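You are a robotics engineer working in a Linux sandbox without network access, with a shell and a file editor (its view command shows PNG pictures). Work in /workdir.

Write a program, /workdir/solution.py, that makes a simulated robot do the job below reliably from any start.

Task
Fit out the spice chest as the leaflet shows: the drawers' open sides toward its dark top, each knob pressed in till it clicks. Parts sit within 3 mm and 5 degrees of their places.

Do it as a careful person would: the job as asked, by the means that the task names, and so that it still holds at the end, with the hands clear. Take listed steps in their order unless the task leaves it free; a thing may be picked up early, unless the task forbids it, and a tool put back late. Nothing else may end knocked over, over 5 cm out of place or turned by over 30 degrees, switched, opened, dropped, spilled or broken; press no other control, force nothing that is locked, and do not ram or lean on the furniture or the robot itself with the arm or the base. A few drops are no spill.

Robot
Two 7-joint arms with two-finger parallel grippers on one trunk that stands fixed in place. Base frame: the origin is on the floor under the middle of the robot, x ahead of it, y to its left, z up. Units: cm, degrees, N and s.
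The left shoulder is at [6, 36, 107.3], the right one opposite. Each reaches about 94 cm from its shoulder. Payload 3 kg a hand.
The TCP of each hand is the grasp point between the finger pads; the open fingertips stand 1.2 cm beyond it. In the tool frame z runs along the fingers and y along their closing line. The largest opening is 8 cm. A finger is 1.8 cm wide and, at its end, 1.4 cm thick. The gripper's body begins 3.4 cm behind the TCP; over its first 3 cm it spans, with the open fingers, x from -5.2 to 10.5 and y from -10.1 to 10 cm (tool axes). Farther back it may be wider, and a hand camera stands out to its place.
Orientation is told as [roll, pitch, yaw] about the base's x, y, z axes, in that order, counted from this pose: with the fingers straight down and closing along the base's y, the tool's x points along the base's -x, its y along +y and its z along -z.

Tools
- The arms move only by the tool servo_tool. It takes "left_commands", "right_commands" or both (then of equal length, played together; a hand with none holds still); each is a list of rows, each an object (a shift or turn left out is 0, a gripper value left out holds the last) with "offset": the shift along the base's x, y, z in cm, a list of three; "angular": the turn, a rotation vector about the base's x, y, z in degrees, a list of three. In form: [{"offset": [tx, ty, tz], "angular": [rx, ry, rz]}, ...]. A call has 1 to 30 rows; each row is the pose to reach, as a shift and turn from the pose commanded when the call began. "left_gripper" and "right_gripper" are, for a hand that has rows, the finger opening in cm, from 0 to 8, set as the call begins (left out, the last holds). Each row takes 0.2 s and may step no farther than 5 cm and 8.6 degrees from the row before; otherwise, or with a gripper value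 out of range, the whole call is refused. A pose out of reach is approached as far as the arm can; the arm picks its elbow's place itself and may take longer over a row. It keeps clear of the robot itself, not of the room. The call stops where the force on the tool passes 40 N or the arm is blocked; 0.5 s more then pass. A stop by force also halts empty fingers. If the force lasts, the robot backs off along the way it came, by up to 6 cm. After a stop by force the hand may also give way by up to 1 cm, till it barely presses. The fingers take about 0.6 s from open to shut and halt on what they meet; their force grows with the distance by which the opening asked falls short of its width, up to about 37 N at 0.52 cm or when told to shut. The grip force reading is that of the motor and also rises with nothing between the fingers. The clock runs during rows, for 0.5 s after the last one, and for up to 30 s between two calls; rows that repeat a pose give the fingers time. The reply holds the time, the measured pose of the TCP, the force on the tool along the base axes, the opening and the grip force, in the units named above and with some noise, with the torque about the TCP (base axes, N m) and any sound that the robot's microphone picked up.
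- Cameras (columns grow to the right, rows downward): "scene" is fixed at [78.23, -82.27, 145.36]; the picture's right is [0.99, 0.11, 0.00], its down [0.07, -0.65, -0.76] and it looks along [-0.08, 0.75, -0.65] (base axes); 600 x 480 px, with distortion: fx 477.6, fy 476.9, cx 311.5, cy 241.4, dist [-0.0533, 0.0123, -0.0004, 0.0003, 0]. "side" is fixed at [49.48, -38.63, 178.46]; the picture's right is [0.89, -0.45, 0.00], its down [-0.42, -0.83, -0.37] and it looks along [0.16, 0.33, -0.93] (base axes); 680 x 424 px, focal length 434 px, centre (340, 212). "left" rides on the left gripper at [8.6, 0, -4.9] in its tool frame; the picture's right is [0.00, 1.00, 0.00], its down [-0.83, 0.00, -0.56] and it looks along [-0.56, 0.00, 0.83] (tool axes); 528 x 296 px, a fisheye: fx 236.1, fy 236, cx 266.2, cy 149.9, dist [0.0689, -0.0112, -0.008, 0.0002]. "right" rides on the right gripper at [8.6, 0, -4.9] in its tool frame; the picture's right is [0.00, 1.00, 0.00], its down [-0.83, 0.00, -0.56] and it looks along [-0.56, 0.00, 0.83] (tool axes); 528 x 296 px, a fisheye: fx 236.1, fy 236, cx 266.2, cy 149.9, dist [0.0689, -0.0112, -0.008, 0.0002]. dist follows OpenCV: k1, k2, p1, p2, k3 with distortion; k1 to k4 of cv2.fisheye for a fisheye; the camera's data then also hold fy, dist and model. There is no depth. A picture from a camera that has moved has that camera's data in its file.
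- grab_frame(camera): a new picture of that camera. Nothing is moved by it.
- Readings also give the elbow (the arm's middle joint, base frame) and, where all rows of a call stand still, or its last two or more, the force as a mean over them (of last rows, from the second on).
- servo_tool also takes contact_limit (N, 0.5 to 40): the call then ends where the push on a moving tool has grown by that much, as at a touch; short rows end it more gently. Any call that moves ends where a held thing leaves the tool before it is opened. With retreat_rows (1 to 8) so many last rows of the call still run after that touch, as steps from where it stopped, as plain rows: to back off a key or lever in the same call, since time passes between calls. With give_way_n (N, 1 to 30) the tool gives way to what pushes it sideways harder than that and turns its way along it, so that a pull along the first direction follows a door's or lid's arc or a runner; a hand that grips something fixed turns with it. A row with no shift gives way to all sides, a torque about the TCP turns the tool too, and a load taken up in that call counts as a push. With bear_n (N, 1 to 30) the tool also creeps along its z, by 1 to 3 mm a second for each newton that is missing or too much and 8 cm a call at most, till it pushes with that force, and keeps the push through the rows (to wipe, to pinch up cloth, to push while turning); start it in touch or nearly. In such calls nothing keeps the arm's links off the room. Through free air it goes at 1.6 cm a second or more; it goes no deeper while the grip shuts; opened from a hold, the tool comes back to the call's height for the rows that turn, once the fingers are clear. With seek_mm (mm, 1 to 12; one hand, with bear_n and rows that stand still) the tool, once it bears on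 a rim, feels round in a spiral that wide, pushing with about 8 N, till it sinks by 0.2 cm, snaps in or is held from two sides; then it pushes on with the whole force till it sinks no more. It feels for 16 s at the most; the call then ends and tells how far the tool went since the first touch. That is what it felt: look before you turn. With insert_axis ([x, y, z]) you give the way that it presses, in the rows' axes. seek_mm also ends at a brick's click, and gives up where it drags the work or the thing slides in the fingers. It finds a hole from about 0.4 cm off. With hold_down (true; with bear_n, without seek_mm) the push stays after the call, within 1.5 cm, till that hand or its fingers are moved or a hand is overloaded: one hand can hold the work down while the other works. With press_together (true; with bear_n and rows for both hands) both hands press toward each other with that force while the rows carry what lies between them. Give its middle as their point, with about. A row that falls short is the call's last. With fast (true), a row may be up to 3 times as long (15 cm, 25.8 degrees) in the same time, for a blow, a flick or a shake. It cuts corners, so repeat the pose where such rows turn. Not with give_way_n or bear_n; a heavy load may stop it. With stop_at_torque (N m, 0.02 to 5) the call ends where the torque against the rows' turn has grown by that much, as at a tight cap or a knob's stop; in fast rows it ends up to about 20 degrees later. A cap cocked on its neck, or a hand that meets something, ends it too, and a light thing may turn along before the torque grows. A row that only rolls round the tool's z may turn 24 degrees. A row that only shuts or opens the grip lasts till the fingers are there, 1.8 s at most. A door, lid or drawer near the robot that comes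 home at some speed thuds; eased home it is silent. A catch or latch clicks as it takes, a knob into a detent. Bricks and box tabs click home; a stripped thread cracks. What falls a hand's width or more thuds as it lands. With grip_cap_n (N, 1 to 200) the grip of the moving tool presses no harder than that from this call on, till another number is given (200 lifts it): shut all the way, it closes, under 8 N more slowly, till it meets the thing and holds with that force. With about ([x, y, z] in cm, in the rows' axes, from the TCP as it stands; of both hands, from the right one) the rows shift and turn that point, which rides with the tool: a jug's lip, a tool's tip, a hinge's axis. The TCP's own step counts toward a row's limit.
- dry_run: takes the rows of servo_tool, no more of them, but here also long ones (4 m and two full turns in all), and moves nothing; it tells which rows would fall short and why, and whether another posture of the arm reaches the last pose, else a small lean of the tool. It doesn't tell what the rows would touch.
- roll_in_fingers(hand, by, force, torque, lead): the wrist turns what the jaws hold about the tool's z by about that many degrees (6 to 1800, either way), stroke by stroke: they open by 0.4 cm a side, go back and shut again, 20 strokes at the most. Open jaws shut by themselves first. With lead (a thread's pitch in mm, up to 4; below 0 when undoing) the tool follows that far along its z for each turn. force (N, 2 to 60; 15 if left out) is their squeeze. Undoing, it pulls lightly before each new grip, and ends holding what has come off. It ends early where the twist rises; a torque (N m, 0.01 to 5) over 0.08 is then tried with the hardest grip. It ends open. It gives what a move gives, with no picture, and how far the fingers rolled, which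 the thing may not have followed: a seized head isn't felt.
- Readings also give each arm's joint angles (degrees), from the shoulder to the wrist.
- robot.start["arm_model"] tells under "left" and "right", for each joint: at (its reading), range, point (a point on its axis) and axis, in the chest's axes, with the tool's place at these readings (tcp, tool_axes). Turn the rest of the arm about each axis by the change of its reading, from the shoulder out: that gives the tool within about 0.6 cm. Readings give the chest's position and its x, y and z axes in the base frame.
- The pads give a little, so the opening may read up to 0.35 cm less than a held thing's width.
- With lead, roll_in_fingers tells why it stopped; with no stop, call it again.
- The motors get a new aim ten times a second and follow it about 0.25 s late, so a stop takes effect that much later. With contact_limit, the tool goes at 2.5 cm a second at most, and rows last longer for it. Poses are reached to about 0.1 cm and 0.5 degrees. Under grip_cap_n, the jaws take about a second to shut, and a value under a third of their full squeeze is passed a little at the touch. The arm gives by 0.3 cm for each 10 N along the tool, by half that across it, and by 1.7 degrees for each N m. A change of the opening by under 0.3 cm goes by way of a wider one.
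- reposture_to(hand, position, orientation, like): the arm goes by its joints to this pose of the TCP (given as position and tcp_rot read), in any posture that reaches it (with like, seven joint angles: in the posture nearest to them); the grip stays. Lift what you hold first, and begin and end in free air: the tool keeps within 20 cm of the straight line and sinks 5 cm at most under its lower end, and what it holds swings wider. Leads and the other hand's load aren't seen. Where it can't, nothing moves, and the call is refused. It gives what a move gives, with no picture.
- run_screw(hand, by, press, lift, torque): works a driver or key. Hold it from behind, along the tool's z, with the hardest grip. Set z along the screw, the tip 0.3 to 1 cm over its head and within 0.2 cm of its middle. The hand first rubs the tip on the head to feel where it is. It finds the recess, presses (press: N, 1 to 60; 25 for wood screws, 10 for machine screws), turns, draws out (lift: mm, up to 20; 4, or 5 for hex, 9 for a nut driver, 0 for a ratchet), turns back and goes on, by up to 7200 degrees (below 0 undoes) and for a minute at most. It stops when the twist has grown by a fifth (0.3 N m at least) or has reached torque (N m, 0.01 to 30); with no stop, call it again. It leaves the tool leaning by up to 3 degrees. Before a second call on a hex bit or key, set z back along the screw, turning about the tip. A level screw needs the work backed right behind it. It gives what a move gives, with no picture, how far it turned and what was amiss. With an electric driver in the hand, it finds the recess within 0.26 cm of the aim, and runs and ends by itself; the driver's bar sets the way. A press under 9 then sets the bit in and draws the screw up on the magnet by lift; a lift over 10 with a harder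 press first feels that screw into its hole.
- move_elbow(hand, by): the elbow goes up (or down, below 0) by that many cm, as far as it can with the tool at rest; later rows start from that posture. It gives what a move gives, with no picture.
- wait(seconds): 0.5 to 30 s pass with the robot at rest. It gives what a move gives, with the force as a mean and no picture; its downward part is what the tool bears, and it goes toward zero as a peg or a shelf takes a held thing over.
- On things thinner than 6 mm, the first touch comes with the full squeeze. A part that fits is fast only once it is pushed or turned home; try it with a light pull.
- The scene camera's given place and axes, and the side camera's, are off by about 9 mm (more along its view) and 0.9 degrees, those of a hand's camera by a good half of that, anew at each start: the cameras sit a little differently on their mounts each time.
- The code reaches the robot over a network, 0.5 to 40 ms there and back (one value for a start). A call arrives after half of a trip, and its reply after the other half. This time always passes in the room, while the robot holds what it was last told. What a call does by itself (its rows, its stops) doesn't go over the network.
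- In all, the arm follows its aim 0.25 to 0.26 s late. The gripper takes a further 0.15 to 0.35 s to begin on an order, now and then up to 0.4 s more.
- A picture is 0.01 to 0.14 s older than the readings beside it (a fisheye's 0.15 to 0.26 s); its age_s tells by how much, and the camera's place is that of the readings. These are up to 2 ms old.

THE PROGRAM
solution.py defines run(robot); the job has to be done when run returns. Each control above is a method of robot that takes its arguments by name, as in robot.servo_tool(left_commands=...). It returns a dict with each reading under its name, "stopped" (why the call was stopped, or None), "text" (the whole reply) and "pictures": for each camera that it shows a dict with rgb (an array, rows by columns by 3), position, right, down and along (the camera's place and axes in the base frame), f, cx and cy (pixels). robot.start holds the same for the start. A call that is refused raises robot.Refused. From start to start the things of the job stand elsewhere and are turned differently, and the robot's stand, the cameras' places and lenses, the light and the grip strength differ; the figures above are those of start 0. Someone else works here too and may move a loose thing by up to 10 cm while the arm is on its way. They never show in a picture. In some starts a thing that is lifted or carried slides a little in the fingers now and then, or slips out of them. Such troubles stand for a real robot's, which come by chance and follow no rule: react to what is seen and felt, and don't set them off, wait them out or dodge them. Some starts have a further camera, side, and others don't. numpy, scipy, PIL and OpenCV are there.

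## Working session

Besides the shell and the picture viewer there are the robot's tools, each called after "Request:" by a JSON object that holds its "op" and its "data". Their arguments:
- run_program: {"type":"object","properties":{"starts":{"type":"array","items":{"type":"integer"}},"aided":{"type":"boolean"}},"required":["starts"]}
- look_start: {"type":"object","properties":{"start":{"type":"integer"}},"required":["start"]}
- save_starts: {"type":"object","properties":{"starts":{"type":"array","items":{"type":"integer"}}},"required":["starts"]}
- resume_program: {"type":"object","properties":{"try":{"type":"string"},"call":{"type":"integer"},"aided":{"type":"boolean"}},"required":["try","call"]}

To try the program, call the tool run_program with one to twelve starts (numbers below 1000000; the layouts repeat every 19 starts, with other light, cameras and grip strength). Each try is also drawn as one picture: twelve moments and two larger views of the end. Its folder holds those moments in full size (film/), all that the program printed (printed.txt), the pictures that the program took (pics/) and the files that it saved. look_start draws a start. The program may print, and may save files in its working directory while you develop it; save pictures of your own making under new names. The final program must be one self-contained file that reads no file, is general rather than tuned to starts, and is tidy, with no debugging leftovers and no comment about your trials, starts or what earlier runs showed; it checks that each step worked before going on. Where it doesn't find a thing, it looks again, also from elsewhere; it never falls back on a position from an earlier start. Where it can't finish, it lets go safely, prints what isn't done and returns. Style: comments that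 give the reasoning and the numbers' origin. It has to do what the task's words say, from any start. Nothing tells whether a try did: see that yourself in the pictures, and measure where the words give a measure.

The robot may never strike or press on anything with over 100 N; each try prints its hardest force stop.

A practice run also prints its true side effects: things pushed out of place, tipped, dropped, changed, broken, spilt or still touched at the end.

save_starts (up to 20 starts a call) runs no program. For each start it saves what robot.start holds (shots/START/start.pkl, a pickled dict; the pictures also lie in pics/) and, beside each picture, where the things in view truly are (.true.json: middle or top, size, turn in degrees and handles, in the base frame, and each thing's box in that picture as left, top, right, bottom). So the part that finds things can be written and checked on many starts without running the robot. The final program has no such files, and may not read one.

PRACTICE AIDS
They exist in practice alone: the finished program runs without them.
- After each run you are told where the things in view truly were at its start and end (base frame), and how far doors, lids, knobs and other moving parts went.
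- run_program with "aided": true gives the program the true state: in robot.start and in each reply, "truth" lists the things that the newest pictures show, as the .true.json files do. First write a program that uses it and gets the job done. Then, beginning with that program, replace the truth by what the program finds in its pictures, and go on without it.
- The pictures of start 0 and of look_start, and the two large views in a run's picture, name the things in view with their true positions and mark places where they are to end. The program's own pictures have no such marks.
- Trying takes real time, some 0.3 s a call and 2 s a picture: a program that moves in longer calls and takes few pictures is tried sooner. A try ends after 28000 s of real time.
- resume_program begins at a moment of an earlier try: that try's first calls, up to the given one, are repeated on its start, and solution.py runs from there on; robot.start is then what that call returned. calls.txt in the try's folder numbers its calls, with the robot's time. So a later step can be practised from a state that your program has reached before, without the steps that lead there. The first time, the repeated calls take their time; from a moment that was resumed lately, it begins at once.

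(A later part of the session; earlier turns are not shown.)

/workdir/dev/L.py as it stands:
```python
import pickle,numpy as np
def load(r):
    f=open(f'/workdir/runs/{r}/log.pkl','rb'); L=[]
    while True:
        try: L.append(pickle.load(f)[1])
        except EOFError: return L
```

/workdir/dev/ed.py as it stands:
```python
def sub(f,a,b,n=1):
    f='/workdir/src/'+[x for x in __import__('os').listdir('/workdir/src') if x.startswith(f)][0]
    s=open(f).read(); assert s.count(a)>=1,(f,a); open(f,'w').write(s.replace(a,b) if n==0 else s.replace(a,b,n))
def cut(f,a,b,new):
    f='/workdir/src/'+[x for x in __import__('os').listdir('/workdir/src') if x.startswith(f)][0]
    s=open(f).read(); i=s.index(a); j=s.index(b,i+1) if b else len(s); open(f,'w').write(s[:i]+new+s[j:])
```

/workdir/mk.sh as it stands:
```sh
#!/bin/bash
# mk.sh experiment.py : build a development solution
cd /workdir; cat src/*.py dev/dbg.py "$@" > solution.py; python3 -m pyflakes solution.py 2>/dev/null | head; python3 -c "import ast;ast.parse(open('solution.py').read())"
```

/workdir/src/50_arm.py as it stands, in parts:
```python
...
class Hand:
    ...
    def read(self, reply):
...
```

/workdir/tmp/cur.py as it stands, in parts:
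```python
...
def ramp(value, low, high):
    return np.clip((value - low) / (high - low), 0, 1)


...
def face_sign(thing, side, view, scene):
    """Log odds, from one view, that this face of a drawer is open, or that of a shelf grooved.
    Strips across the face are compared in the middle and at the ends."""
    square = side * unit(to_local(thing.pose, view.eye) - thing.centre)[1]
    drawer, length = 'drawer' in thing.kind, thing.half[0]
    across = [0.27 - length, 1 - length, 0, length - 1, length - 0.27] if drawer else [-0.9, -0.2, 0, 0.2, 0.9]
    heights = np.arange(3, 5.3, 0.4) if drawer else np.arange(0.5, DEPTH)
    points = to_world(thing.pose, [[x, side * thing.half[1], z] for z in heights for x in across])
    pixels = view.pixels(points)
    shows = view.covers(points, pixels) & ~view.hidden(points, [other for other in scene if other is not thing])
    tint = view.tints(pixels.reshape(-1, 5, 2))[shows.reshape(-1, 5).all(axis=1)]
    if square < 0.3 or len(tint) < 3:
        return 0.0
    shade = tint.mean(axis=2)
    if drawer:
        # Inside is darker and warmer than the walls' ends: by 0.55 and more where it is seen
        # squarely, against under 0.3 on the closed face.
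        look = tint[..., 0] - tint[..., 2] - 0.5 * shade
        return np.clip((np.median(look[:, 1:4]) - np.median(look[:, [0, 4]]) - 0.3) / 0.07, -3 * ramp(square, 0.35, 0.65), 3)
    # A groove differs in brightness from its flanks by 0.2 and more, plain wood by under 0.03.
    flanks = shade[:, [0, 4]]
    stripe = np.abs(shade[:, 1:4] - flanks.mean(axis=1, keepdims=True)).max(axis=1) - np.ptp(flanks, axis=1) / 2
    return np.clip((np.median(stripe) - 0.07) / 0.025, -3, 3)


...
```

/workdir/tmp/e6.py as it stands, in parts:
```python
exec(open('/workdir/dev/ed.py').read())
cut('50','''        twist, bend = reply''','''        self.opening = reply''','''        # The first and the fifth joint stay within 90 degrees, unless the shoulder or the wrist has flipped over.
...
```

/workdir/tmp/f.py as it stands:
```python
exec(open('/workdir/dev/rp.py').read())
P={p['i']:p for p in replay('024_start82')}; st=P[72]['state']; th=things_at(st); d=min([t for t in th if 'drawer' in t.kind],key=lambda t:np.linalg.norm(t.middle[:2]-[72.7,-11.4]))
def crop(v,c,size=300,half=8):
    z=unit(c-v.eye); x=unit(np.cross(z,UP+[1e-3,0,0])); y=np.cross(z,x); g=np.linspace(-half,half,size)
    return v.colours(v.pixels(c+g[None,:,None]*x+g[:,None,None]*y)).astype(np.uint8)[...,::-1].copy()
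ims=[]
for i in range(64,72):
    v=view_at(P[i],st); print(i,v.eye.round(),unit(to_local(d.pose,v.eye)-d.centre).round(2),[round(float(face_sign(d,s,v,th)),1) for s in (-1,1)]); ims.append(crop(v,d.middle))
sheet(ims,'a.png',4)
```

```bash
cd /workdir && cat src/80_job.py | tail -n +331
```

```text
            self.travel(give.hand, meet)
            take.hand.failures.append(give.goal @ take.pick)  # until it has worked
            self.travel(take.hand, drawn_back(part.pose @ take.pick, 8), opening_for(take.width), False)
            self.gauge(give.hand, True)
            self.pinch(take, self.reach(take, drawn_back), drawn_back)
            self.release(give.hand, drawn_back, 8)
        return bool(give)

    def make_way(self, base, needs, reserved=NOTHING):
        """Slide the case or the rest, so that upright fingers reach the points in `needs` (for each
        side) and it is clear of `reserved`; or first move a part that is in its way.  Tells whether
        anything was done."""
        shifts = np.array([[x, y, 0] for x in np.arange(-16, 9.0) for y in np.arange(-16, 17.0)])
        length = np.linalg.norm(shifts, axis=1)
        limit = np.where(length > 0, STRETCH - 1.0, STRETCH - 0.4)  # once it is slid, leave room for error
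        costs = 0.06 * length + 0.3 * (length > 0) + 9 * (base.corners[:, 0].min() + shifts[:, 0] < self.front + 2) * (shifts[:, 0] < 0)
        for side, points in needs.items():
            costs += 2 * np.maximum(0, upright_stretch(side, np.array(points)[:, None] + shifts).max(axis=0) - limit)
        if base is self.rest:  # it is no part of the chest, so it has to end within 5 cm of where it stood
            astray = np.linalg.norm(self.drawn + shifts, axis=1)
            costs += (astray > 4.3) * (0.5 + 0.1 * astray)
        ends = solids(base.bounds, shifted(np.tile(base.pose, (len(shifts), 1, 1)), shifts))
        costs += 9 * (gaps(ends, reserved) < 0.5)
        order = np.flatnonzero(costs <= costs[length == 0])
        sweeps = np.repeat(ends[order], 9, axis=1)
        sweeps[:, :, 3] -= np.linspace(0, 1, 9)[:, None] * shifts[order, None]
        riders = [thing for thing in self.standing if base is self.rest and self.rests(thing)]
        blocking = {}
        for thing in self.standing:
            if thing is not base and thing not in riders and not thing.lost:
                shape, now = solids_of([thing]), gaps(ends[length == 0], solids_of([thing]))[0]
                # Beside the case there must also be room for the hand that is to take it.
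                room = {'knob': 4.2, 'small drawer': 2.6, 'wide drawer': 2.6}.get(thing.kind, 1) if base is self.case else 0.5
                blocking[thing] = (gaps(sweeps, shape) < min(0.7, now - 0.05)) | (gaps(ends[order], shape, 5.0) < min(room, now - 0.05))
                costs[order] += blocking[thing] * (1.0 if thing.kind in STEPS and thing.kind not in BOARDS else 99)
        for k in np.argsort(costs[order])[:40]:
            if length[order[k]] == 0:
                break
            blockers = [thing for thing in blocking if blocking[thing][k]]
            if any(self.set_aside(thing, sweeps[k]) for thing in blockers):
                return True
            if not blockers and self.slide(base, riders, shifts[order[k]]):
                return True
        return False

    def rests(self, thing):
        """Whether it is a board that stands in the rest."""
        return thing.kind in BOARDS and abs(thing.corners[:, 2].min() - TABLE - REST_FLOOR) < 0.3 and abs(thing.pose[2, 2]) > 0.99

    def slide(self, base, riders, shift):
        """Draw the case by a wall, or the rest by a board in it, along the bench."""
        plans = []
        for handle in riders or [base]:
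            others = self.obstacles(handle)
            for hand in self.hands:
                holds = Holds(hand, handle, others)
                holds.obstacles = self.obstacles(base, *riders, fitted=base is not self.case)
                # The less the pull turns it, the better the grip holds.
                lever = np.cross((handle.pose @ holds.grips)[:, :3, 3] - base.middle, unit(shift))[:, 2]
                holds.costs = holds.costs + 0.15 * np.abs(lever) + 0.5 * (handle.kind == 'divider')
                plans.append(None if hand.held else holds.best([shifted(handle.pose, shift)]))
        plan = cheapest(plans)
        if not plan:
            return False
        hand = plan.hand
        self.clear_for(hand, [plan.goal @ plan.grip])
        self.grasp(plan)
        goal = shifted(hand.aim, shift)
        start, before = plan.thing.pose, {thing: thing.pose for thing in [base] + riders}
        try:
            hand.move(goal, pace=0.1, contact_limit=15)
            self.release(hand)
        finally:
            shift = (plan.thing.pose - start)[:3, 3] * [1, 1, 0]
            self.drawn += shift * (base is self.rest)
            for thing, frame in before.items():
                thing.pose = shifted(frame, shift)
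            self.carry_along()
        self.review(base.middle)
        return True

    def case_needs(self):
        """For each side, the places still to be filled with boards or drawers that lie nearer to that arm."""
        needs = collections.defaultdict(list)
        for kind in list(STEPS)[:-1]:
            middles = [thing.middle for thing in self.loose(kind) if not thing.lost]
            if middles:
                side = 'left' if np.mean(middles, axis=0)[1] > 0 else 'right'
                needs[side] += [to_world(self.case.pose, place[:3, 3] + (DEPTH + 4) * UP) for place in self.vacant(kind)]
        return needs

    def uncover(self, part):
        """Move something that keeps the hands from gripping or touching a part.  Tells whether anything
        was done."""
        fixed = np.concatenate([solids_of(self.all('rest', 'rack')), self.walls])
        movable = [thing for thing in self.standing if thing is not part and not thing.lost and thing.kind not in ('rest', 'rack')]
        trouble = [5 if thing.kind in BOARDS else 3 for thing in movable]
        options = []
        for hand in self.hands:
            holds, touches = Holds(hand, part, fixed), shifted(POKES, part.top + 0.6 * UP)
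            costs = np.r_[holds.costs, 5 + poking(hand, touches, fixed)]
            arms = arm_solids(hand.side, np.concatenate([part.pose @ holds.picks, touches]),
                              np.r_[opening_for(holds.widths), np.zeros(len(touches))])[np.isfinite(costs)]
            blocks = np.array([gaps(arms, solids_of([thing]), 0.1) < 0 for thing in movable]).T
            options += zip(costs[np.isfinite(costs)] + blocks @ trouble, arms, map(tuple, blocks))
        tried = set()
        for _, arm, blocked in sorted(options, key=lambda option: option[0]):
            if blocked not in tried and len(tried) < 4 and any(blocked):
                tried.add(blocked)
                for thing in itertools.compress(movable, blocked):
                    if self.make_way(thing, {}, grown(arm, 1.5)) if thing is self.case else self.set_aside(thing, arm, 1):
                        return True
        return False

    def way_out(self, part):
        """Shifts that lead a part round the other things to a place where a hand can grip it from above."""
        steps = np.arange(-24, 25, 2.0)
        shifts, here = np.dstack(np.meshgrid(steps, steps, [0], indexing='ij')), (len(steps) // 2,) * 2
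        others = np.concatenate([self.obstacles(part), solids(self.case.bounds, self.case.pose)])

        def everywhere(frame):
            return shifted(np.tile(frame, (len(steps) ** 2, 1, 1)), shifts.reshape(-1, 3))

        bedded, ends = part.bedded()[0], []
        grips, widths, costs = grips_of(part.kind)
        tools = bedded @ grips
        costs = costs + np.where(gaps(solids(hand_boxes(widths), tools), BENCH_TOP) > 0.05, (posture('left', tools)[2] / 25) ** 2, np.inf)
        for k, side in itertools.product(np.argsort(costs)[:6], SHOULDER):
            ends.append(strain(side, everywhere(tools[k])) + crowding(side, everywhere(tools[k]), np.full(len(steps) ** 2, widths[k]),
                                                                      grown(others, 0.7)))
        room, gap = (gaps(solids(part.bounds, everywhere(frame)), others) for frame in (bedded, shifted(part.pose, 0.3 * UP)))
        ends, gap = np.where(room > 0.5, np.min(ends, axis=0), np.inf).reshape(shifts.shape[:2]), gap.reshape(shifts.shape[:2])
        tolls = 0.3 + 3 * np.maximum(0, min(0.3, gap[here]) - gap) ** 2  # it may brush past things, but not go through them
        tolls[part.corners[:, 0].min() + shifts[..., 0] < min(self.front + 3, part.corners[:, 0].min())] = np.inf
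        costs, ends[here] = ends, np.inf
        for _ in range(2 * len(steps)):
            costs = np.minimum(ends, ndimage.minimum_filter(costs + tolls, 3, mode='constant', cval=np.inf))
        cells = [here]
        while costs[cells[-1]] < min(ends[cells[-1]], 20):
            near = [cell for cell in np.ndindex(costs.shape) if np.abs(np.subtract(cell, cells[-1])).max() == 1]
            cells.append(min(near, key=lambda cell: costs[cell] + tolls[cell] + 1e-3 * np.hypot(*np.subtract(cell, cells[-1]))))
        return shifts[tuple(np.transpose(cells))]

    def drag(self, part):
        """Draw a part that offers no grip into the open, with the fingertips resting on it.  Tells
        whether there was a way to."""
        shifts = [] if self.rests(part) else self.way_out(part)
        for count in range(len(shifts), 1, -1):
            hand = self.hover(part.top + shifts[:count], self.obstacles(part))
            if hand:
                hand.move(shifted(hand.aim, -(HOVER - 1.2) * UP), pace=0.15, contact_limit=4)
                hand.creep(2.5, TOUCH)
                rows = hand.route([shifted(hand.aim, shift) for shift in shifts[1:count]], 0.3, hand.aim)
                hand.play(rows[:30], bear_n=3)
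                part.pose, part.lost = shifted(part.pose, (hand.tool[:3, 3] - part.top) * [1, 1, 0]), True
                hand.move(shifted(hand.aim, 5 * UP))
                self.review(part.middle)
                return True
        return False

    # -----------------------------------------------------------------------------------------
    # The steps
    # -----------------------------------------------------------------------------------------
    def fit_one(self, parts):
        """Take one of the parts to a place of its kind, if a single grip does for that."""
        kind = parts[0].kind
        plan = cheapest(hold.best(self.seats(parts[0]), spare=spare_of(kind), most_lean=46 if kind == 'knob' else 32) for hold in self.holds(parts))
        if plan:
            place = inverse(self.case.pose) @ plan.goal
            self.take(plan)
            self.insert(plan.hand, place)
        return bool(plan)

    def stand_up(self, part):
        return self.set_aside(part, ranks=1)

    def regrasp(self, part):
        """Make a part easier to fit, by the first means that there is.  One that has failed twice goes
        to the end of the list.  Tells whether there was any."""
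        means = [self.stand_up, self.hand_over, self.set_aside]
        if not any(hand.held for hand in self.hands):  # what stands would fall over if it were dragged
            means += [self.uncover, self.drag] if part.upright else [self.drag, self.uncover]
        for way in sorted(means, key=lambda way: self.failed[way, part] // 2):
            self.failed[way, part] += 1  # until it has worked
            done = way(part)
            self.failed[way, part] -= 1
            if done:
                return True
        return False

    def advance(self, kind):
        """Do the next thing that brings a part of this kind nearer to its place."""
        held = [hand.held for hand in self.hands if hand.held]
        for part in self.all(kind):
            if part.host and not part.home and not held:
                hand = self.hover([np.r_[part.middle[:2], part.corners[:, 2].max()]], self.obstacles(fitted=False))
                if not hand:
                    raise Mishap(f'no finger gets to the {kind}', part.middle)
                self.press(hand, part)
                return
        over_case = solids(self.case.bounds + [[1, 1, 0], [-1, -1, 9]], self.case.pose)
        strays = [thing for thing in self.standing
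                  if thing.kind in STEPS and not thing.lost and gaps(solids_of([thing])[None], over_case)[0] < 0]
        parts = held or strays or [thing for thing in self.loose(kind) if not thing.lost]
        if self.case.lost or not parts:
            raise Mishap(f'the {"case" if self.case.lost else kind} is not to be seen', self.case.middle)
        # One that has fallen is the hardest to fit, so it gets the first choice of places.
        fallen = [part for part in parts if not part.upright]
        if not (held or strays or fallen):
            tops = [part.middle + (part.half[2] + 1) * UP for part in parts if self.rests(part)]
            if (self.make_way(self.case, self.case_needs())
                    or tops and self.make_way(self.rest, {'left' if tops[0][1] > 0 else 'right': tops})):
                return
        for group in (fallen, parts):
            due = [part for part in group if part.kind == kind]
            if due and self.fit_one(due) or any(map(self.regrasp, group)):
                return
        raise Mishap(f'no grip gets the {parts[0].kind} to its place', parts[0].middle)

    def inspect(self):
        """Look the finished chest over.  A knob that is not seen in its place is felt for again."""
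        views = self.look_round(self.case.middle, (140, 220))
        self.expect(self.case, views)
        for knob in self.all('knob'):
            knob.home = rating(knob, views, self.scene) > DOUBTED['knob']

    def work(self):
        """Go on until all is fitted, or until too many actions or mishaps have not got one more part in."""
        place, inspected, most, actions, mishaps = None, False, 0, 0, 0
        while actions < 25 and mishaps < 8:
            undone = [kind for kind in STEPS for part in self.all(kind) if not part.home]
            if len(self.things) - len(undone) > most:
                most, actions, mishaps = len(self.things) - len(undone), 0, 0
            actions += 1
            try:
                if self.front is None:
                    self.survey()
                elif place is not None:
                    self.review(place)
                elif undone:
                    self.advance(undone[0])
                elif not inspected:
                    self.inspect()
                    inspected = True
                else:
                    return
                place = None
            except Mishap as mishap:
                print(f'Trouble: {mishap}.')
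                place, mishaps = mishap.place, mishaps + 1

    def finish(self):
        """Leave nothing in the hands and the hands clear, and tell how things stand."""
        for hand in self.hands:
            if hand.held:
                self.tries(self.set_aside, hand.held)
            if hand.held:  # let it down where it is, until it rests on something
                self.tries(lambda: hand.move(shifted(hand.aim, (TABLE - hand.held.corners[:, 2].min()) * UP),
                                             pace=0.1, contact_limit=4))
                self.tries(self.release, hand)
        for hand in self.hands:
            if not self.tries(self.park, hand):
                self.tries(hand.move, raised(hand.side, hand.aim, 100))
        undone = [part.kind for part in self.all(*STEPS) if not part.home]
        print('Not fitted: ' + ', '.join(undone) + '.' if undone else 'The chest is fitted out.')


def run(robot):
    job = Job(robot)
    try:
        job.work()
    finally:
        job.finish()
```

```bash
cd /workdir && cat src/70_station.py
```

```text
# ---------------------------------------------------------------------------------------------
# Getting about, and keeping track of the things on the bench
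# ---------------------------------------------------------------------------------------------
# In the order in which they are looked for: what is found earlier explains edges for the later.
KIT = {'case': 1, 'wide drawer': 1, 'small drawer': 4, 'rack': 1, 'lower shelf': 1, 'upper shelf': 1, 'rest': 1,
       'divider': 2, 'knob': 5}
# The left hand's tour, which the right one mirrors: x, y, z, yaw, lean about x and y.  Together the
# pictures show all of the bench within reach from several sides.
TOUR = ((58, 33, 101, 0, 0, 0), (66, 36, 100, 85, 0, 0), (75, 26, 101, 0, 0, 15), (70, 36, 100, -95, 0, 0),
        (80, 30, 101, -180, 0, -18), (80, 6, 102, -200, -8, -22), (70, 10, 99, -110, 0, 0), (62, 4, 98, -20, 0, 8))
QUARTERS = [np.array([x, y]) for x in (66, 84) for y in (-32, 0, 32)]  # middles of the bench's parts
CLEARANCE = 1.5  # on the way; the arm cuts corners by up to 1 cm
SAG = 1.2  # more for a hand that carries something, which may slide down in the fingers
SURE = 4.0  # log odds; more than any one picture can give


def toward(direction, distance=24):
    """Merits for viewpoint(): best is to look from this direction and distance."""
    return 3 * (unit(EYES) @ unit(np.asarray(direction, float)) - 1) - 0.01 * np.abs(np.linalg.norm(EYES, axis=1) - distance)


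class Station:
    """Both arms and all things of the job."""

    def __init__(self, robot):
        self.hands = [Hand(robot, 'left'), Hand(robot, 'right')]
        self.hands[0].other, self.hands[1].other = self.hands[::-1]
        self.things = [Thing(kind, np.eye(4)) for kind, number in KIT.items() for _ in range(number)]
        for thing in self.things:
            thing.lost = True
        self.case, self.rest = self.all('case')[0], self.all('rest')[0]
        # The bench's front edge, and the walls: until they are seen, as near as a parked hand allows.
        self.front, self.walls = None, walls_at(50)
        self.tours = self.reviews = 0  # each new one looks from other places than the last

    def all(self, *kinds):
        return [thing for thing in self.things if thing.kind in kinds]

    @property
    def scene(self):
        return [thing for thing in self.things if not thing.lost]

    @property
    def standing(self):
        """What is neither in a hand nor fitted into the case."""
        return [thing for thing in self.things if not thing.host and all(hand.held is not thing for hand in self.hands)]

    def obstacles(self, *but, fitted=True):
        things = [thing for thing in self.standing if thing not in but] + [thing for thing in self.things if thing.host and fitted]
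        return np.concatenate([solids_of(things), self.walls])

    def carry_along(self):
        """Keep the fitted parts with the case."""
        for thing in self.things:
            if thing.host:
                thing.pose = thing.host.pose @ thing.place

    def way(self, hand, target, opening):
        """Stops on a free way to the target: straight, or up, across and down, as low as may be."""
        fixed, arm = np.concatenate([self.obstacles()[:-len(self.walls)], BENCH_TOP]), hand.other.solids()[0]

        def clear(start, end, least):
            body = hand.solids([start] + hand.route([end], 0.4, start), opening)
            apart = np.minimum(gaps(body, arm) - 1.8, gaps(body, self.walls) + 0.3)
            return gaps(body, fixed).min() >= least - 0.1 and apart.min() >= min(0, apart[0] - 0.1)

        at_start, at_end = np.minimum(CLEARANCE, gaps(hand.solids([hand.aim, target], opening), fixed))
        for sag, height in itertools.product((SAG, 0) if hand.held else (0,), (0, 82, 85, 88, 90, 92, 94, 97, 100, 104, 110)):
            first, last = raised(hand.side, hand.aim, height), raised(hand.side, target, height)
            if clear(first, last, CLEARANCE + sag) and clear(hand.aim, first, at_start) and clear(last, target, at_end):
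                return [stop for stop, end in ((first, hand.aim), (last, target)) if height > end[2, 3]] + [target]
        return None

    def travel(self, hand, target, opening=None, ask=True):
        """Go by a free way.  With `ask`, the other hand gives way if it has to."""
        if hand.cramped and ask:
            self.tries(self.park, hand.other, False)
            self.tries(hand.uncramp)
        stops = self.way(hand, target, opening)
        if not stops and ask and not hand.other.held:
            if not self.tries(self.park, hand.other, False):
                self.park(hand, False)
                self.park(hand.other, False)
            stops = self.way(hand, target, opening)
        stopped = hand.roam(stops, opening, self.walls[1:]) if stops else 'no way is free'
        if stopped or np.linalg.norm(hand.tool[:3, 3] - target[:3, 3]) > 1 or np.linalg.norm(turn_between(hand.tool, target)) > 3:
            hand.failures.append(target)
            raise Mishap(f'the {hand.side} hand did not arrive: {stopped or "out of reach"}')

    @staticmethod
    def tries(move, *arguments):
        """Make a move that the job can do without.  Tells whether it worked."""
        try:
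            move(*arguments)
        except Mishap:
            return False
        return True

    def park(self, hand, ask=True):
        if np.linalg.norm(hand.tool[:3, 3] - PARKED[hand.side][:3, 3]) > 1:
            self.travel(hand, PARKED[hand.side], ask=ask)

    def clear_for(self, hand, tools):
        """Send the other hand away if it would be close to this one at these poses."""
        if gaps(hand.solids(tools), hand.other.solids()[0]).min() < 2.5:
            self.park(hand.other, not hand.held)

    def look_at(self, target, merits):
        """A picture by whichever free hand gets the better view; as a list, empty if neither can."""
        options = [(*viewpoint(hand, target, merits, self.obstacles()), hand) for hand in self.hands if not hand.held]
        _, tool, hand = min(options, key=lambda option: option[0])
        if tool is None:
            return []
        if np.linalg.norm(hand.other.tool[:2, 3] - target[:2]) < 22:
            self.park(hand.other)
        return [hand.look()] if self.tries(self.travel, hand, tool, 8.0) else []

    def look_round(self, place, azimuths):
        target = np.r_[place[:2], TABLE + 4]
        return [view for azimuth in np.radians(azimuths)
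                for view in self.look_at(target, toward([np.cos(azimuth), np.sin(azimuth), 1.6], 30))]

    def tour(self):
        views, offset = [], level_pose(0, 0, 0, 140 * self.tours)[:3, 0] * 2.5 * (self.tours > 0)
        self.tours += 1
        self.park(self.hands[1])
        for hand, sign in zip(self.hands, (1, -1)):
            for x, y, z, yaw, about_x, about_y in TOUR:
                tool = tool_pose(offset + (x, sign * y, z), sign * yaw, (sign * about_x, about_y))
                if not hand.held and self.tries(self.travel, hand, tool, 8.0):
                    views.append(hand.look())
            self.park(hand)
        return views

    def survey(self):
        """Find everything, and correct the cameras' mounts on it."""
        views = self.tour()
        learn_bench(views)
        front, left = bench_edges(views)
        self.walls = walls_at(left - 0.5)
        frame = calibrate_on_case(views)
        if frame is None:
            raise Mishap('the case is not to be seen')
        self.front, self.case.pose, self.case.lost = front, frame, False
        for _ in range(2):  # the more is found, the better the mounts are known, and the more is found
            fit([sliding(thing) for thing in self.scene], views, self.scene, (3, 2, 1.2), True)
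            self.take_stock(views, BENCH)
        fit([sliding(thing) for thing in self.scene], views, self.scene, (1.5, 1), True)
        self.tell_faces(views)
        for thing in self.things:
            if thing.lost:
                raise Mishap(f'the {thing.kind} is not to be seen', self.case.middle)

    def vacant(self, kind):
        fitted = [thing.middle for thing in self.all(kind) if thing.host]
        return [place for place in STEPS[kind]
                if all(np.linalg.norm(Thing(kind, self.case.pose @ place).middle - middle) > 1 for middle in fitted)]

    def take_stock(self, views, region, places=()):
        """Look for all that is lost: as it was laid out in the region, and fallen round the places."""
        if self.case.lost:
            self.find_case(views, region)
        for kind in KIT:
            # The shelves differ only by one groove, which tell_faces() reads.
            lost = [thing for thing in self.all(*(BOARDS[:2] if 'shelf' in kind else [kind])) if thing.lost]
            if not lost or kind in ('case', 'lower shelf'):
                continue
            known, area = self.scene, region
            shelves = [thing for thing in known if 'shelf' in thing.kind and thing in self.standing]
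            if kind in ('rest', 'divider') and shelves and region is BENCH:
                area = around(shelves[0].middle, 18)
            guesses = (knob_guesses(views, area, known, len(lost), False) if kind == 'knob'
                       else upright_guesses(kind, views, area, known, len(lost)))
            guesses += [[self.case.pose @ thing.place] for thing in lost if thing.place is not None]
            options = rated(kind, guesses, views, known, sliding)
            for place in places if kind not in ('rest', 'rack') else ():
                if sum(merit > CERTAIN and not overlaps(thing, known) for merit, thing in options) < len(lost):
                    guesses = (knob_guesses(views, around(place, 24), known, len(lost), True) if kind == 'knob'
                               else fallen_guesses(kind, views, place, self.front, known, 6 + 4 * len(lost)))
                    # With twice the freedom a fit always gains a little.
                    options += [(merit - 0.05, thing) for merit, thing in rated(kind, guesses, views, known, tumbling)]
            for merit, found in sorted(options, key=lambda option: -option[0]):
                if lost and merit > BELIEVED[kind] - 0.08 * bool(places) and not overlaps(found, self.scene):
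                    thing = min(lost, key=lambda thing: np.linalg.norm(thing.middle - found.middle))
                    thing.pose, thing.lost, thing.signs = found.pose, False, np.zeros(2)
                    lost.remove(thing)
                    thing.bed_down()
                    self.note_if_in(thing)

    def note_if_in(self, part):
        """A part that has slipped over its opening may well have dropped into it."""
        if part.place is not None:
            seated = Thing(part.kind, self.case.pose @ part.place)
            offset, lined_up = part.middle - seated.middle, np.abs(part.pose[:3, :3].T @ seated.pose[:3, :3]).diagonal()
            if (np.linalg.norm(offset[:2]) < 0.6 and offset[2] < entry_of(part.kind) - 0.3
                    and (part.pose[2, 2] > 0.95 if part.kind == 'knob' else lined_up.min() > 0.99)):
                part.host, part.pose = self.case, seated.pose
            else:
                part.place = None

    def find_case(self, views, region):
        trials, before = [], self.case.pose
        for frame in itertools.chain(*case_guesses(views, region)):
            self.case.pose = frame
            trials.append((self.confirm(self.case, views_of(frame[:3, 3], views)), self.case.pose))
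        merit, frame = max(trials, key=lambda trial: trial[0], default=(0, None))
        self.case.lost = merit < BELIEVED['case']
        self.case.pose = before if self.case.lost else frame
        self.carry_along()

    def tell_faces(self, views):
        """Settle which side of each drawer is open, and which face of which shelf has no groove."""
        things = [thing for thing in self.standing if not thing.lost and ('drawer' in thing.kind or 'shelf' in thing.kind)]
        for thing in things:
            read_faces(thing, views, self.scene)
        lower, upper = self.all(*BOARDS[:2])
        for thing in things:
            for side, slant in ((-1, 0), (1, 0), (-1, 0.7), (1, 0.7), (-1, -0.7), (1, -0.7), (None, 0)):
                if thing is lower and upper in things and upper.signs.min() < lower.signs.min():
                    lower.pose, upper.pose, lower.signs, upper.signs = upper.pose, lower.pose, upper.signs, lower.signs
                if thing.signs[0] > thing.signs[1]:
                    thing.turn_round()
                plain = thing is not lower or upper not in things or lower.signs[0] < min(0, upper.signs.min()) - SURE
                if thing is upper or side is None or plain and thing.signs[1] - thing.signs[0] > SURE:
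                    break
                for view in self.look_at(thing.middle, toward(thing.pose[:3, :3] @ [slant, side, 0] + 0.8 * UP)):
                    for seen in things:
                        read_faces(seen, [view], self.scene)

    def confirm(self, thing, views, span=1.2):
        """Correct a thing's place from close views, and tell how well they then bear it out."""
        start, trials = thing.pose, []
        for search in (False, True):
            thing.pose = start
            if search:
                align(sliding(thing), views, self.scene, (span, span, 0, 0, 0, 6 * (thing.kind != 'knob')))
            self.carry_along()
            fit([sliding(thing, 0.5, 4)], views, self.scene, (2, 1.2, 1.0))
            self.carry_along()
            trials.append((rating(thing, views, self.scene) - 0.02 * search, thing.pose))
        merit, frame = max(trials, key=lambda trial: trial[0])
        thing.pose = frame if merit > 0.8 * DOUBTED[thing.kind] else start
        self.carry_along()
        return merit

    def expect(self, thing, views):
        """As confirm(), for a thing that has to be there before the hand may go on."""
        if self.confirm(thing, views) < DOUBTED[thing.kind]:
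            thing.lost = True
            raise Mishap(f'the {thing.kind} is not where it was', thing.middle)

    def check_round(self, place, views):
        """Correct the things round a place, and note those that the views do not bear out."""
        for thing in self.standing:
            if not thing.lost and np.linalg.norm(thing.middle[:2] - place[:2]) < 24:
                merit = self.confirm(thing, views)
                thing.lost = merit < DOUBTED[thing.kind] and support(thing, views, self.scene)[1] > 30

    def review(self, place):
        """Look at a place again and correct what is known there.  While a thing is missing, look from
        more sides, and at last over the whole bench."""
        azimuths = np.array([120, 240, 180, 50, 310]) + 12 * (self.reviews % 3 - 1)
        self.reviews += 1
        views = self.look_round(place, azimuths[:2])
        self.check_round(place, views)
        if any(thing.lost for thing in self.things):
            views += self.look_round(place, azimuths[2:])
            self.check_round(place, views)
            self.take_stock(views, around(place, 24), [place])
        if any(thing.lost for thing in self.things):
            views += self.tour()
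            self.take_stock(views, BENCH, QUARTERS)
        self.tell_faces(views)
```

```bash
cd /workdir && cat > tmp/e.py <<'E'
exec(open('/workdir/dev/ed.py').read())
sub('40',"heights = np.arange(3, 5.3, 0.4) if drawer","heights = np.arange(4.5, 5.6, 0.25) if drawer")
sub('40','''        # Inside is darker and warmer than the walls' ends: by 0.55 and more where it is seen
        # squarely, against under 0.3 on the closed face.
        look = tint[..., 0] - tint[..., 2] - 0.5 * shade
        return np.clip((np.median(look[:, 1:4]) - np.median(look[:, [0, 4]]) - 0.3) / 0.07, -3 * ramp(square, 0.35, 0.65), 3)
''','''        # Light may fall into a drawer, but right under its front some of the inside stays darker and
        # warmer than the walls' ends: by 0.45 and more, against under 0.33 on the closed face.
        look = np.median(tint[..., 0] - tint[..., 2] - 0.5 * shade, axis=0)
        return np.clip((look[1:4].max() - look[[0, 4]].mean() - 0.39) / 0.06, -3, 3) * ramp(square, 0.2, 0.5)
''')
E
python3 tmp/e.py && ./mk.sh && python3 tmp/f.py; cat dev/rp.py
```

```text
64 [ 71.   6. 101.] [0.18 0.57 0.8 ] [0.0, 0.0]
65 [ 73. -26. 105.] [-0.18 -0.45  0.87] [-0.2, 0.0]
66 [ 66. -13. 105.] [-0.24  0.05  0.97] [0.0, 0.0]
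67 [ 88.  -3. 101.] [0.6  0.07 0.79] [0.0, 0.0]
68 [ 93. -24. 105.] [ 0.38 -0.54  0.75] [3.0, 0.0]
69 [ 81. -27.  96.] [ 0.06 -0.69  0.72] [3.0, 0.0]
70 [66.  1. 93.] [-0.06  0.69  0.72] [0.0, 0.0]
71 [ 83. -21.  93.] [ 0.28 -0.63  0.72] [3.0, 0.0]
exec(open('/workdir/dev/lib.py').read()); exec(open('/workdir/dev/L.py').read())
def replay(r,extra=False):
    L=load(r); P=[p for p in L if 'n' in p]
    fs=sorted((f for f in glob.glob(f'/workdir/runs/{r}/pics/*.png') if not os.path.basename(f).startswith('000')),key=lambda f:int(os.path.basename(f).split('_')[0]))
    for p,f in zip(P,fs[len(fs)-len(P):]): p['file']=f; assert p['side'] in f
    return (P,[p for p in L if 'n' not in p]) if extra else P
def view_at(p,st=None):
    st=st or p['state']; h=p['side']; o='left' if h=='right' else 'right'; R=p['read']
    c=Camera(); c.mount[:]=st['hands'][h]['mount']; c.bench=st['hands'][h]['bench']
    pic=dict(p['pic'],rgb=cv2.imread(p['file'])[...,::-1])
    return View(pic,c,(tool_of(R,h),R[h+'_opening']),(tool_of(R,o),R[o+'_opening']))
def things_at(st):
    out=[]
    for k,T,lost,signs,place in st['things']:
        t=Thing(k,T); t.lost=lost; t.signs=signs.copy(); t.place=place; out.append(t)
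    for t in out:
        if t.place is not None: t.host=out[0]
    return out
```

```bash
cd /workdir && sed -n '/^def face_sign/,/^def read_faces/p' src/40_find.py && diff -r old/src_024 src; cat dev/mock.sh; cat dev/lib.py dev/L.py | head -60
```

```text
def face_sign(thing, side, view, scene):
    """Log odds, from one view, that this face of a drawer is open, or that of a shelf grooved.
    Strips across the face are compared in the middle and at the ends."""
    square = side * unit(to_local(thing.pose, view.eye) - thing.centre)[1]
    drawer, length = 'drawer' in thing.kind, thing.half[0]
    across = [0.27 - length, 1 - length, 0, length - 1, length - 0.27] if drawer else [-0.9, -0.2, 0, 0.2, 0.9]
    heights = np.arange(4.5, 5.6, 0.25) if drawer else np.arange(0.5, DEPTH)
    points = to_world(thing.pose, [[x, side * thing.half[1], z] for z in heights for x in across])
    pixels = view.pixels(points)
    shows = view.covers(points, pixels) & ~view.hidden(points, [other for other in scene if other is not thing])
    tint = view.tints(pixels.reshape(-1, 5, 2))[shows.reshape(-1, 5).all(axis=1)]
    if square < 0.3 or len(tint) < 3:
        return 0.0
    shade = tint.mean(axis=2)
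    if drawer:
        # Light may fall into a drawer, but right under its front some of the inside stays darker and
        # warmer than the walls' ends: by 0.45 and more, against under 0.33 on the closed face.
        look = np.median(tint[..., 0] - tint[..., 2] - 0.5 * shade, axis=0)
        return np.clip((look[1:4].max() - look[[0, 4]].mean() - 0.39) / 0.06, -3, 3) * ramp(square, 0.2, 0.5)
    # A groove differs in brightness from its flanks by 0.2 and more, plain wood by under 0.03.
    flanks = shade[:, [0, 4]]
    stripe = np.abs(shade[:, 1:4] - flanks.mean(axis=1, keepdims=True)).max(axis=1) - np.ptp(flanks, axis=1) / 2
    return np.clip((np.median(stripe) - 0.07) / 0.025, -3, 3)


def read_faces(thing, views, scene):
diff -r old/src_024/40_find.py src/40_find.py
266c266
<     heights = np.arange(3, 5.3, 0.4) if drawer else np.arange(0.5, DEPTH)
---
>     heights = np.arange(4.5, 5.6, 0.25) if drawer else np.arange(0.5, DEPTH)
275,278c275,278
<         # Inside is darker and warmer than the walls' ends: by 0.55 and more where it is seen
<         # squarely, against under 0.3 on the closed face.
<         look = tint[..., 0] - tint[..., 2] - 0.5 * shade
<         return np.clip((np.median(look[:, 1:4]) - np.median(look[:, [0, 4]]) - 0.3) / 0.07, -3 * ramp(square, 0.35, 0.65), 3)
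---
>         # Light may fall into a drawer, but right under its front some of the inside stays darker and
>         # warmer than the walls' ends: by 0.45 and more, against under 0.33 on the closed face.
>         look = np.median(tint[..., 0] - tint[..., 2] - 0.5 * shade, axis=0)
>         return np.clip((look[1:4].max() - look[[0, 4]].mean() - 0.39) / 0.06, -3, 3) * ramp(square, 0.2, 0.5)
#!/bin/bash
cd /workdir; (python3 dev/mock.py "list($1)[::2]" > tmp/m0.txt 2>&1 & python3 dev/mock.py "list($1)[1::2]" > tmp/m1.txt 2>&1; wait); cat tmp/m0.txt tmp/m1.txt | sort -s -n -k1,1
import os
os.environ['OMP_NUM_THREADS']='1'; os.environ['OPENBLAS_NUM_THREADS']='1'
import glob,pickle,time,sys
for f in sorted(glob.glob('/workdir/src/*.py')): exec(compile(open(f).read(),f,'exec'))
np.set_printoptions(precision=3,suppress=True,linewidth=200)
RUNS=[f'004_start{i}' for i in (0,1,3,7,8,18)]+[f'005_start{i}' for i in (2,5,6,9,10,11,12,13,14,15,16,17)]
def tool_of(l,h):
    T=np.eye(4); T[:3,:3]=Rotation.from_euler('xyz',l[h+'_tcp_rot'],degrees=True).as_matrix()@np.diag([-1.,1,-1]); T[:3,3]=l[h+'_position']; return T
def mkview(l,r,mounts):
    h=list(r['pictures'])[0]
    o='left' if h=='right' else 'right'
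    return View(r['pictures'][h],mounts[h],(tool_of(l,h),l[h+'_opening']),(tool_of(l,o),l[o+'_opening']))
KIND={'spice chest case':'case','one-groove shelf':'lower shelf','two-groove shelf':'upper shelf','divider':'divider','small drawer':'small drawer','wide drawer':'wide drawer','drawer knob':'knob','knob rack':'rack','shelf rest':'rest'}
def truth_things(lists):
    th={}
    for L in lists:
        for t in L:
            if t['name'] in KIND: th[(t['name'],tuple(t['centre']))]=t
    out=[]
    for t in th.values():
        x=Thing(KIND[t['name']],level_pose(*t['centre'][:2],t['foot_top_z'][0],t['yaw'])); x.t=t; out.append(x)
    return out
def survey(run):
    L=pickle.load(open(f'/workdir/runs/{run}/log.pkl','rb'))
    mounts={'left':Camera(),'right':Camera()}
    E=L[1:17] if not run.startswith('002') else L
    return [mkview(l,r,mounts) for l,r in E],truth_things([r['truth'] for l,r in E]),mounts,L
def draw(v,things,scene=None,s=2):
    im=cv2.resize(v.image[...,::-1].copy(),None,fx=s,fy=s,interpolation=cv2.INTER_CUBIC)
    for tr in traces_of(things,[v],scene or things):
        tr.snap(1.2)
        for p,o,w in zip(v.pixels(to_world(tr.thing.pose,tr.points)),tr.offset,tr.weight):
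            cv2.circle(im,tuple(np.round(((p+.5)*s-.5)*16).astype(int)),16,(0,255,0) if abs(o)<.9 and w>.3 else (0,0,255),-1,cv2.LINE_AA,4)
    return im
def sheet(ims,out,n=2):
    h=max(i.shape[0] for i in ims); w=max(i.shape[1] for i in ims)
    ims=[cv2.copyMakeBorder(i,0,h-i.shape[0],0,w-i.shape[1],cv2.BORDER_CONSTANT) for i in ims]
    while len(ims)%n: ims.append(ims[0]*0)
    cv2.imwrite('/workdir/tmp/'+out,np.vstack([np.hstack(ims[i:i+n]) for i in range(0,len(ims),n)]))
def calibrated(run):
    views,th,m,L=survey(run); M=pickle.load(open('/workdir/dev/mounts.pkl','rb'))[run]
    for k in m: m[k].mount[:]=M[k][0]; m[k].bench=M[k][1]
    for v in views: v.update()
    return views,th,m,L
def ortho(v,frame,half,z,res=0.04):
    g=np.dstack(np.meshgrid(np.arange(-half[0],half[0],res),np.arange(half[1],-half[1],-res),[z]))
    return v.colours(v.pixels(to_world(frame,g))).astype(np.uint8)[...,::-1]
def scatter(x,y,c,title,W=420,H=330):
    im=np.full((H,W,3),255,np.uint8); X=30+(x-x.min())/np.ptp(x)*(W-40); Y=H-20-(y-y.min())/np.ptp(y)*(H-45)
    col=cv2.applyColorMap((255*(c-c.min())/np.ptp(c)).astype(np.uint8)[:,None],cv2.COLORMAP_JET)[:,0]
    for t in np.linspace(0,1,6):
        cv2.putText(im,f'{x.min()+t*np.ptp(x):.0f}',(int(20+t*(W-45)),H-4),0,.38,(0,0,0)); cv2.putText(im,f'{y.min()+t*np.ptp(y):.0f}',(0,int(H-18-t*(H-45))),0,.38,(0,0,0))
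    for a,b,k in zip(X,Y,col): cv2.circle(im,(int(a),int(b)),2,tuple(map(int,k)),-1)
    cv2.putText(im,f'{title} [{c.min():.0f}..{c.max():.0f}]',(30,12),0,.42,(0,0,0)); return im
import pickle,numpy as np
def load(r):
    f=open(f'/workdir/runs/{r}/log.pkl','rb'); L=[]
    while True:
        try: L.append(pickle.load(f)[1])
        except EOFError: return L
```

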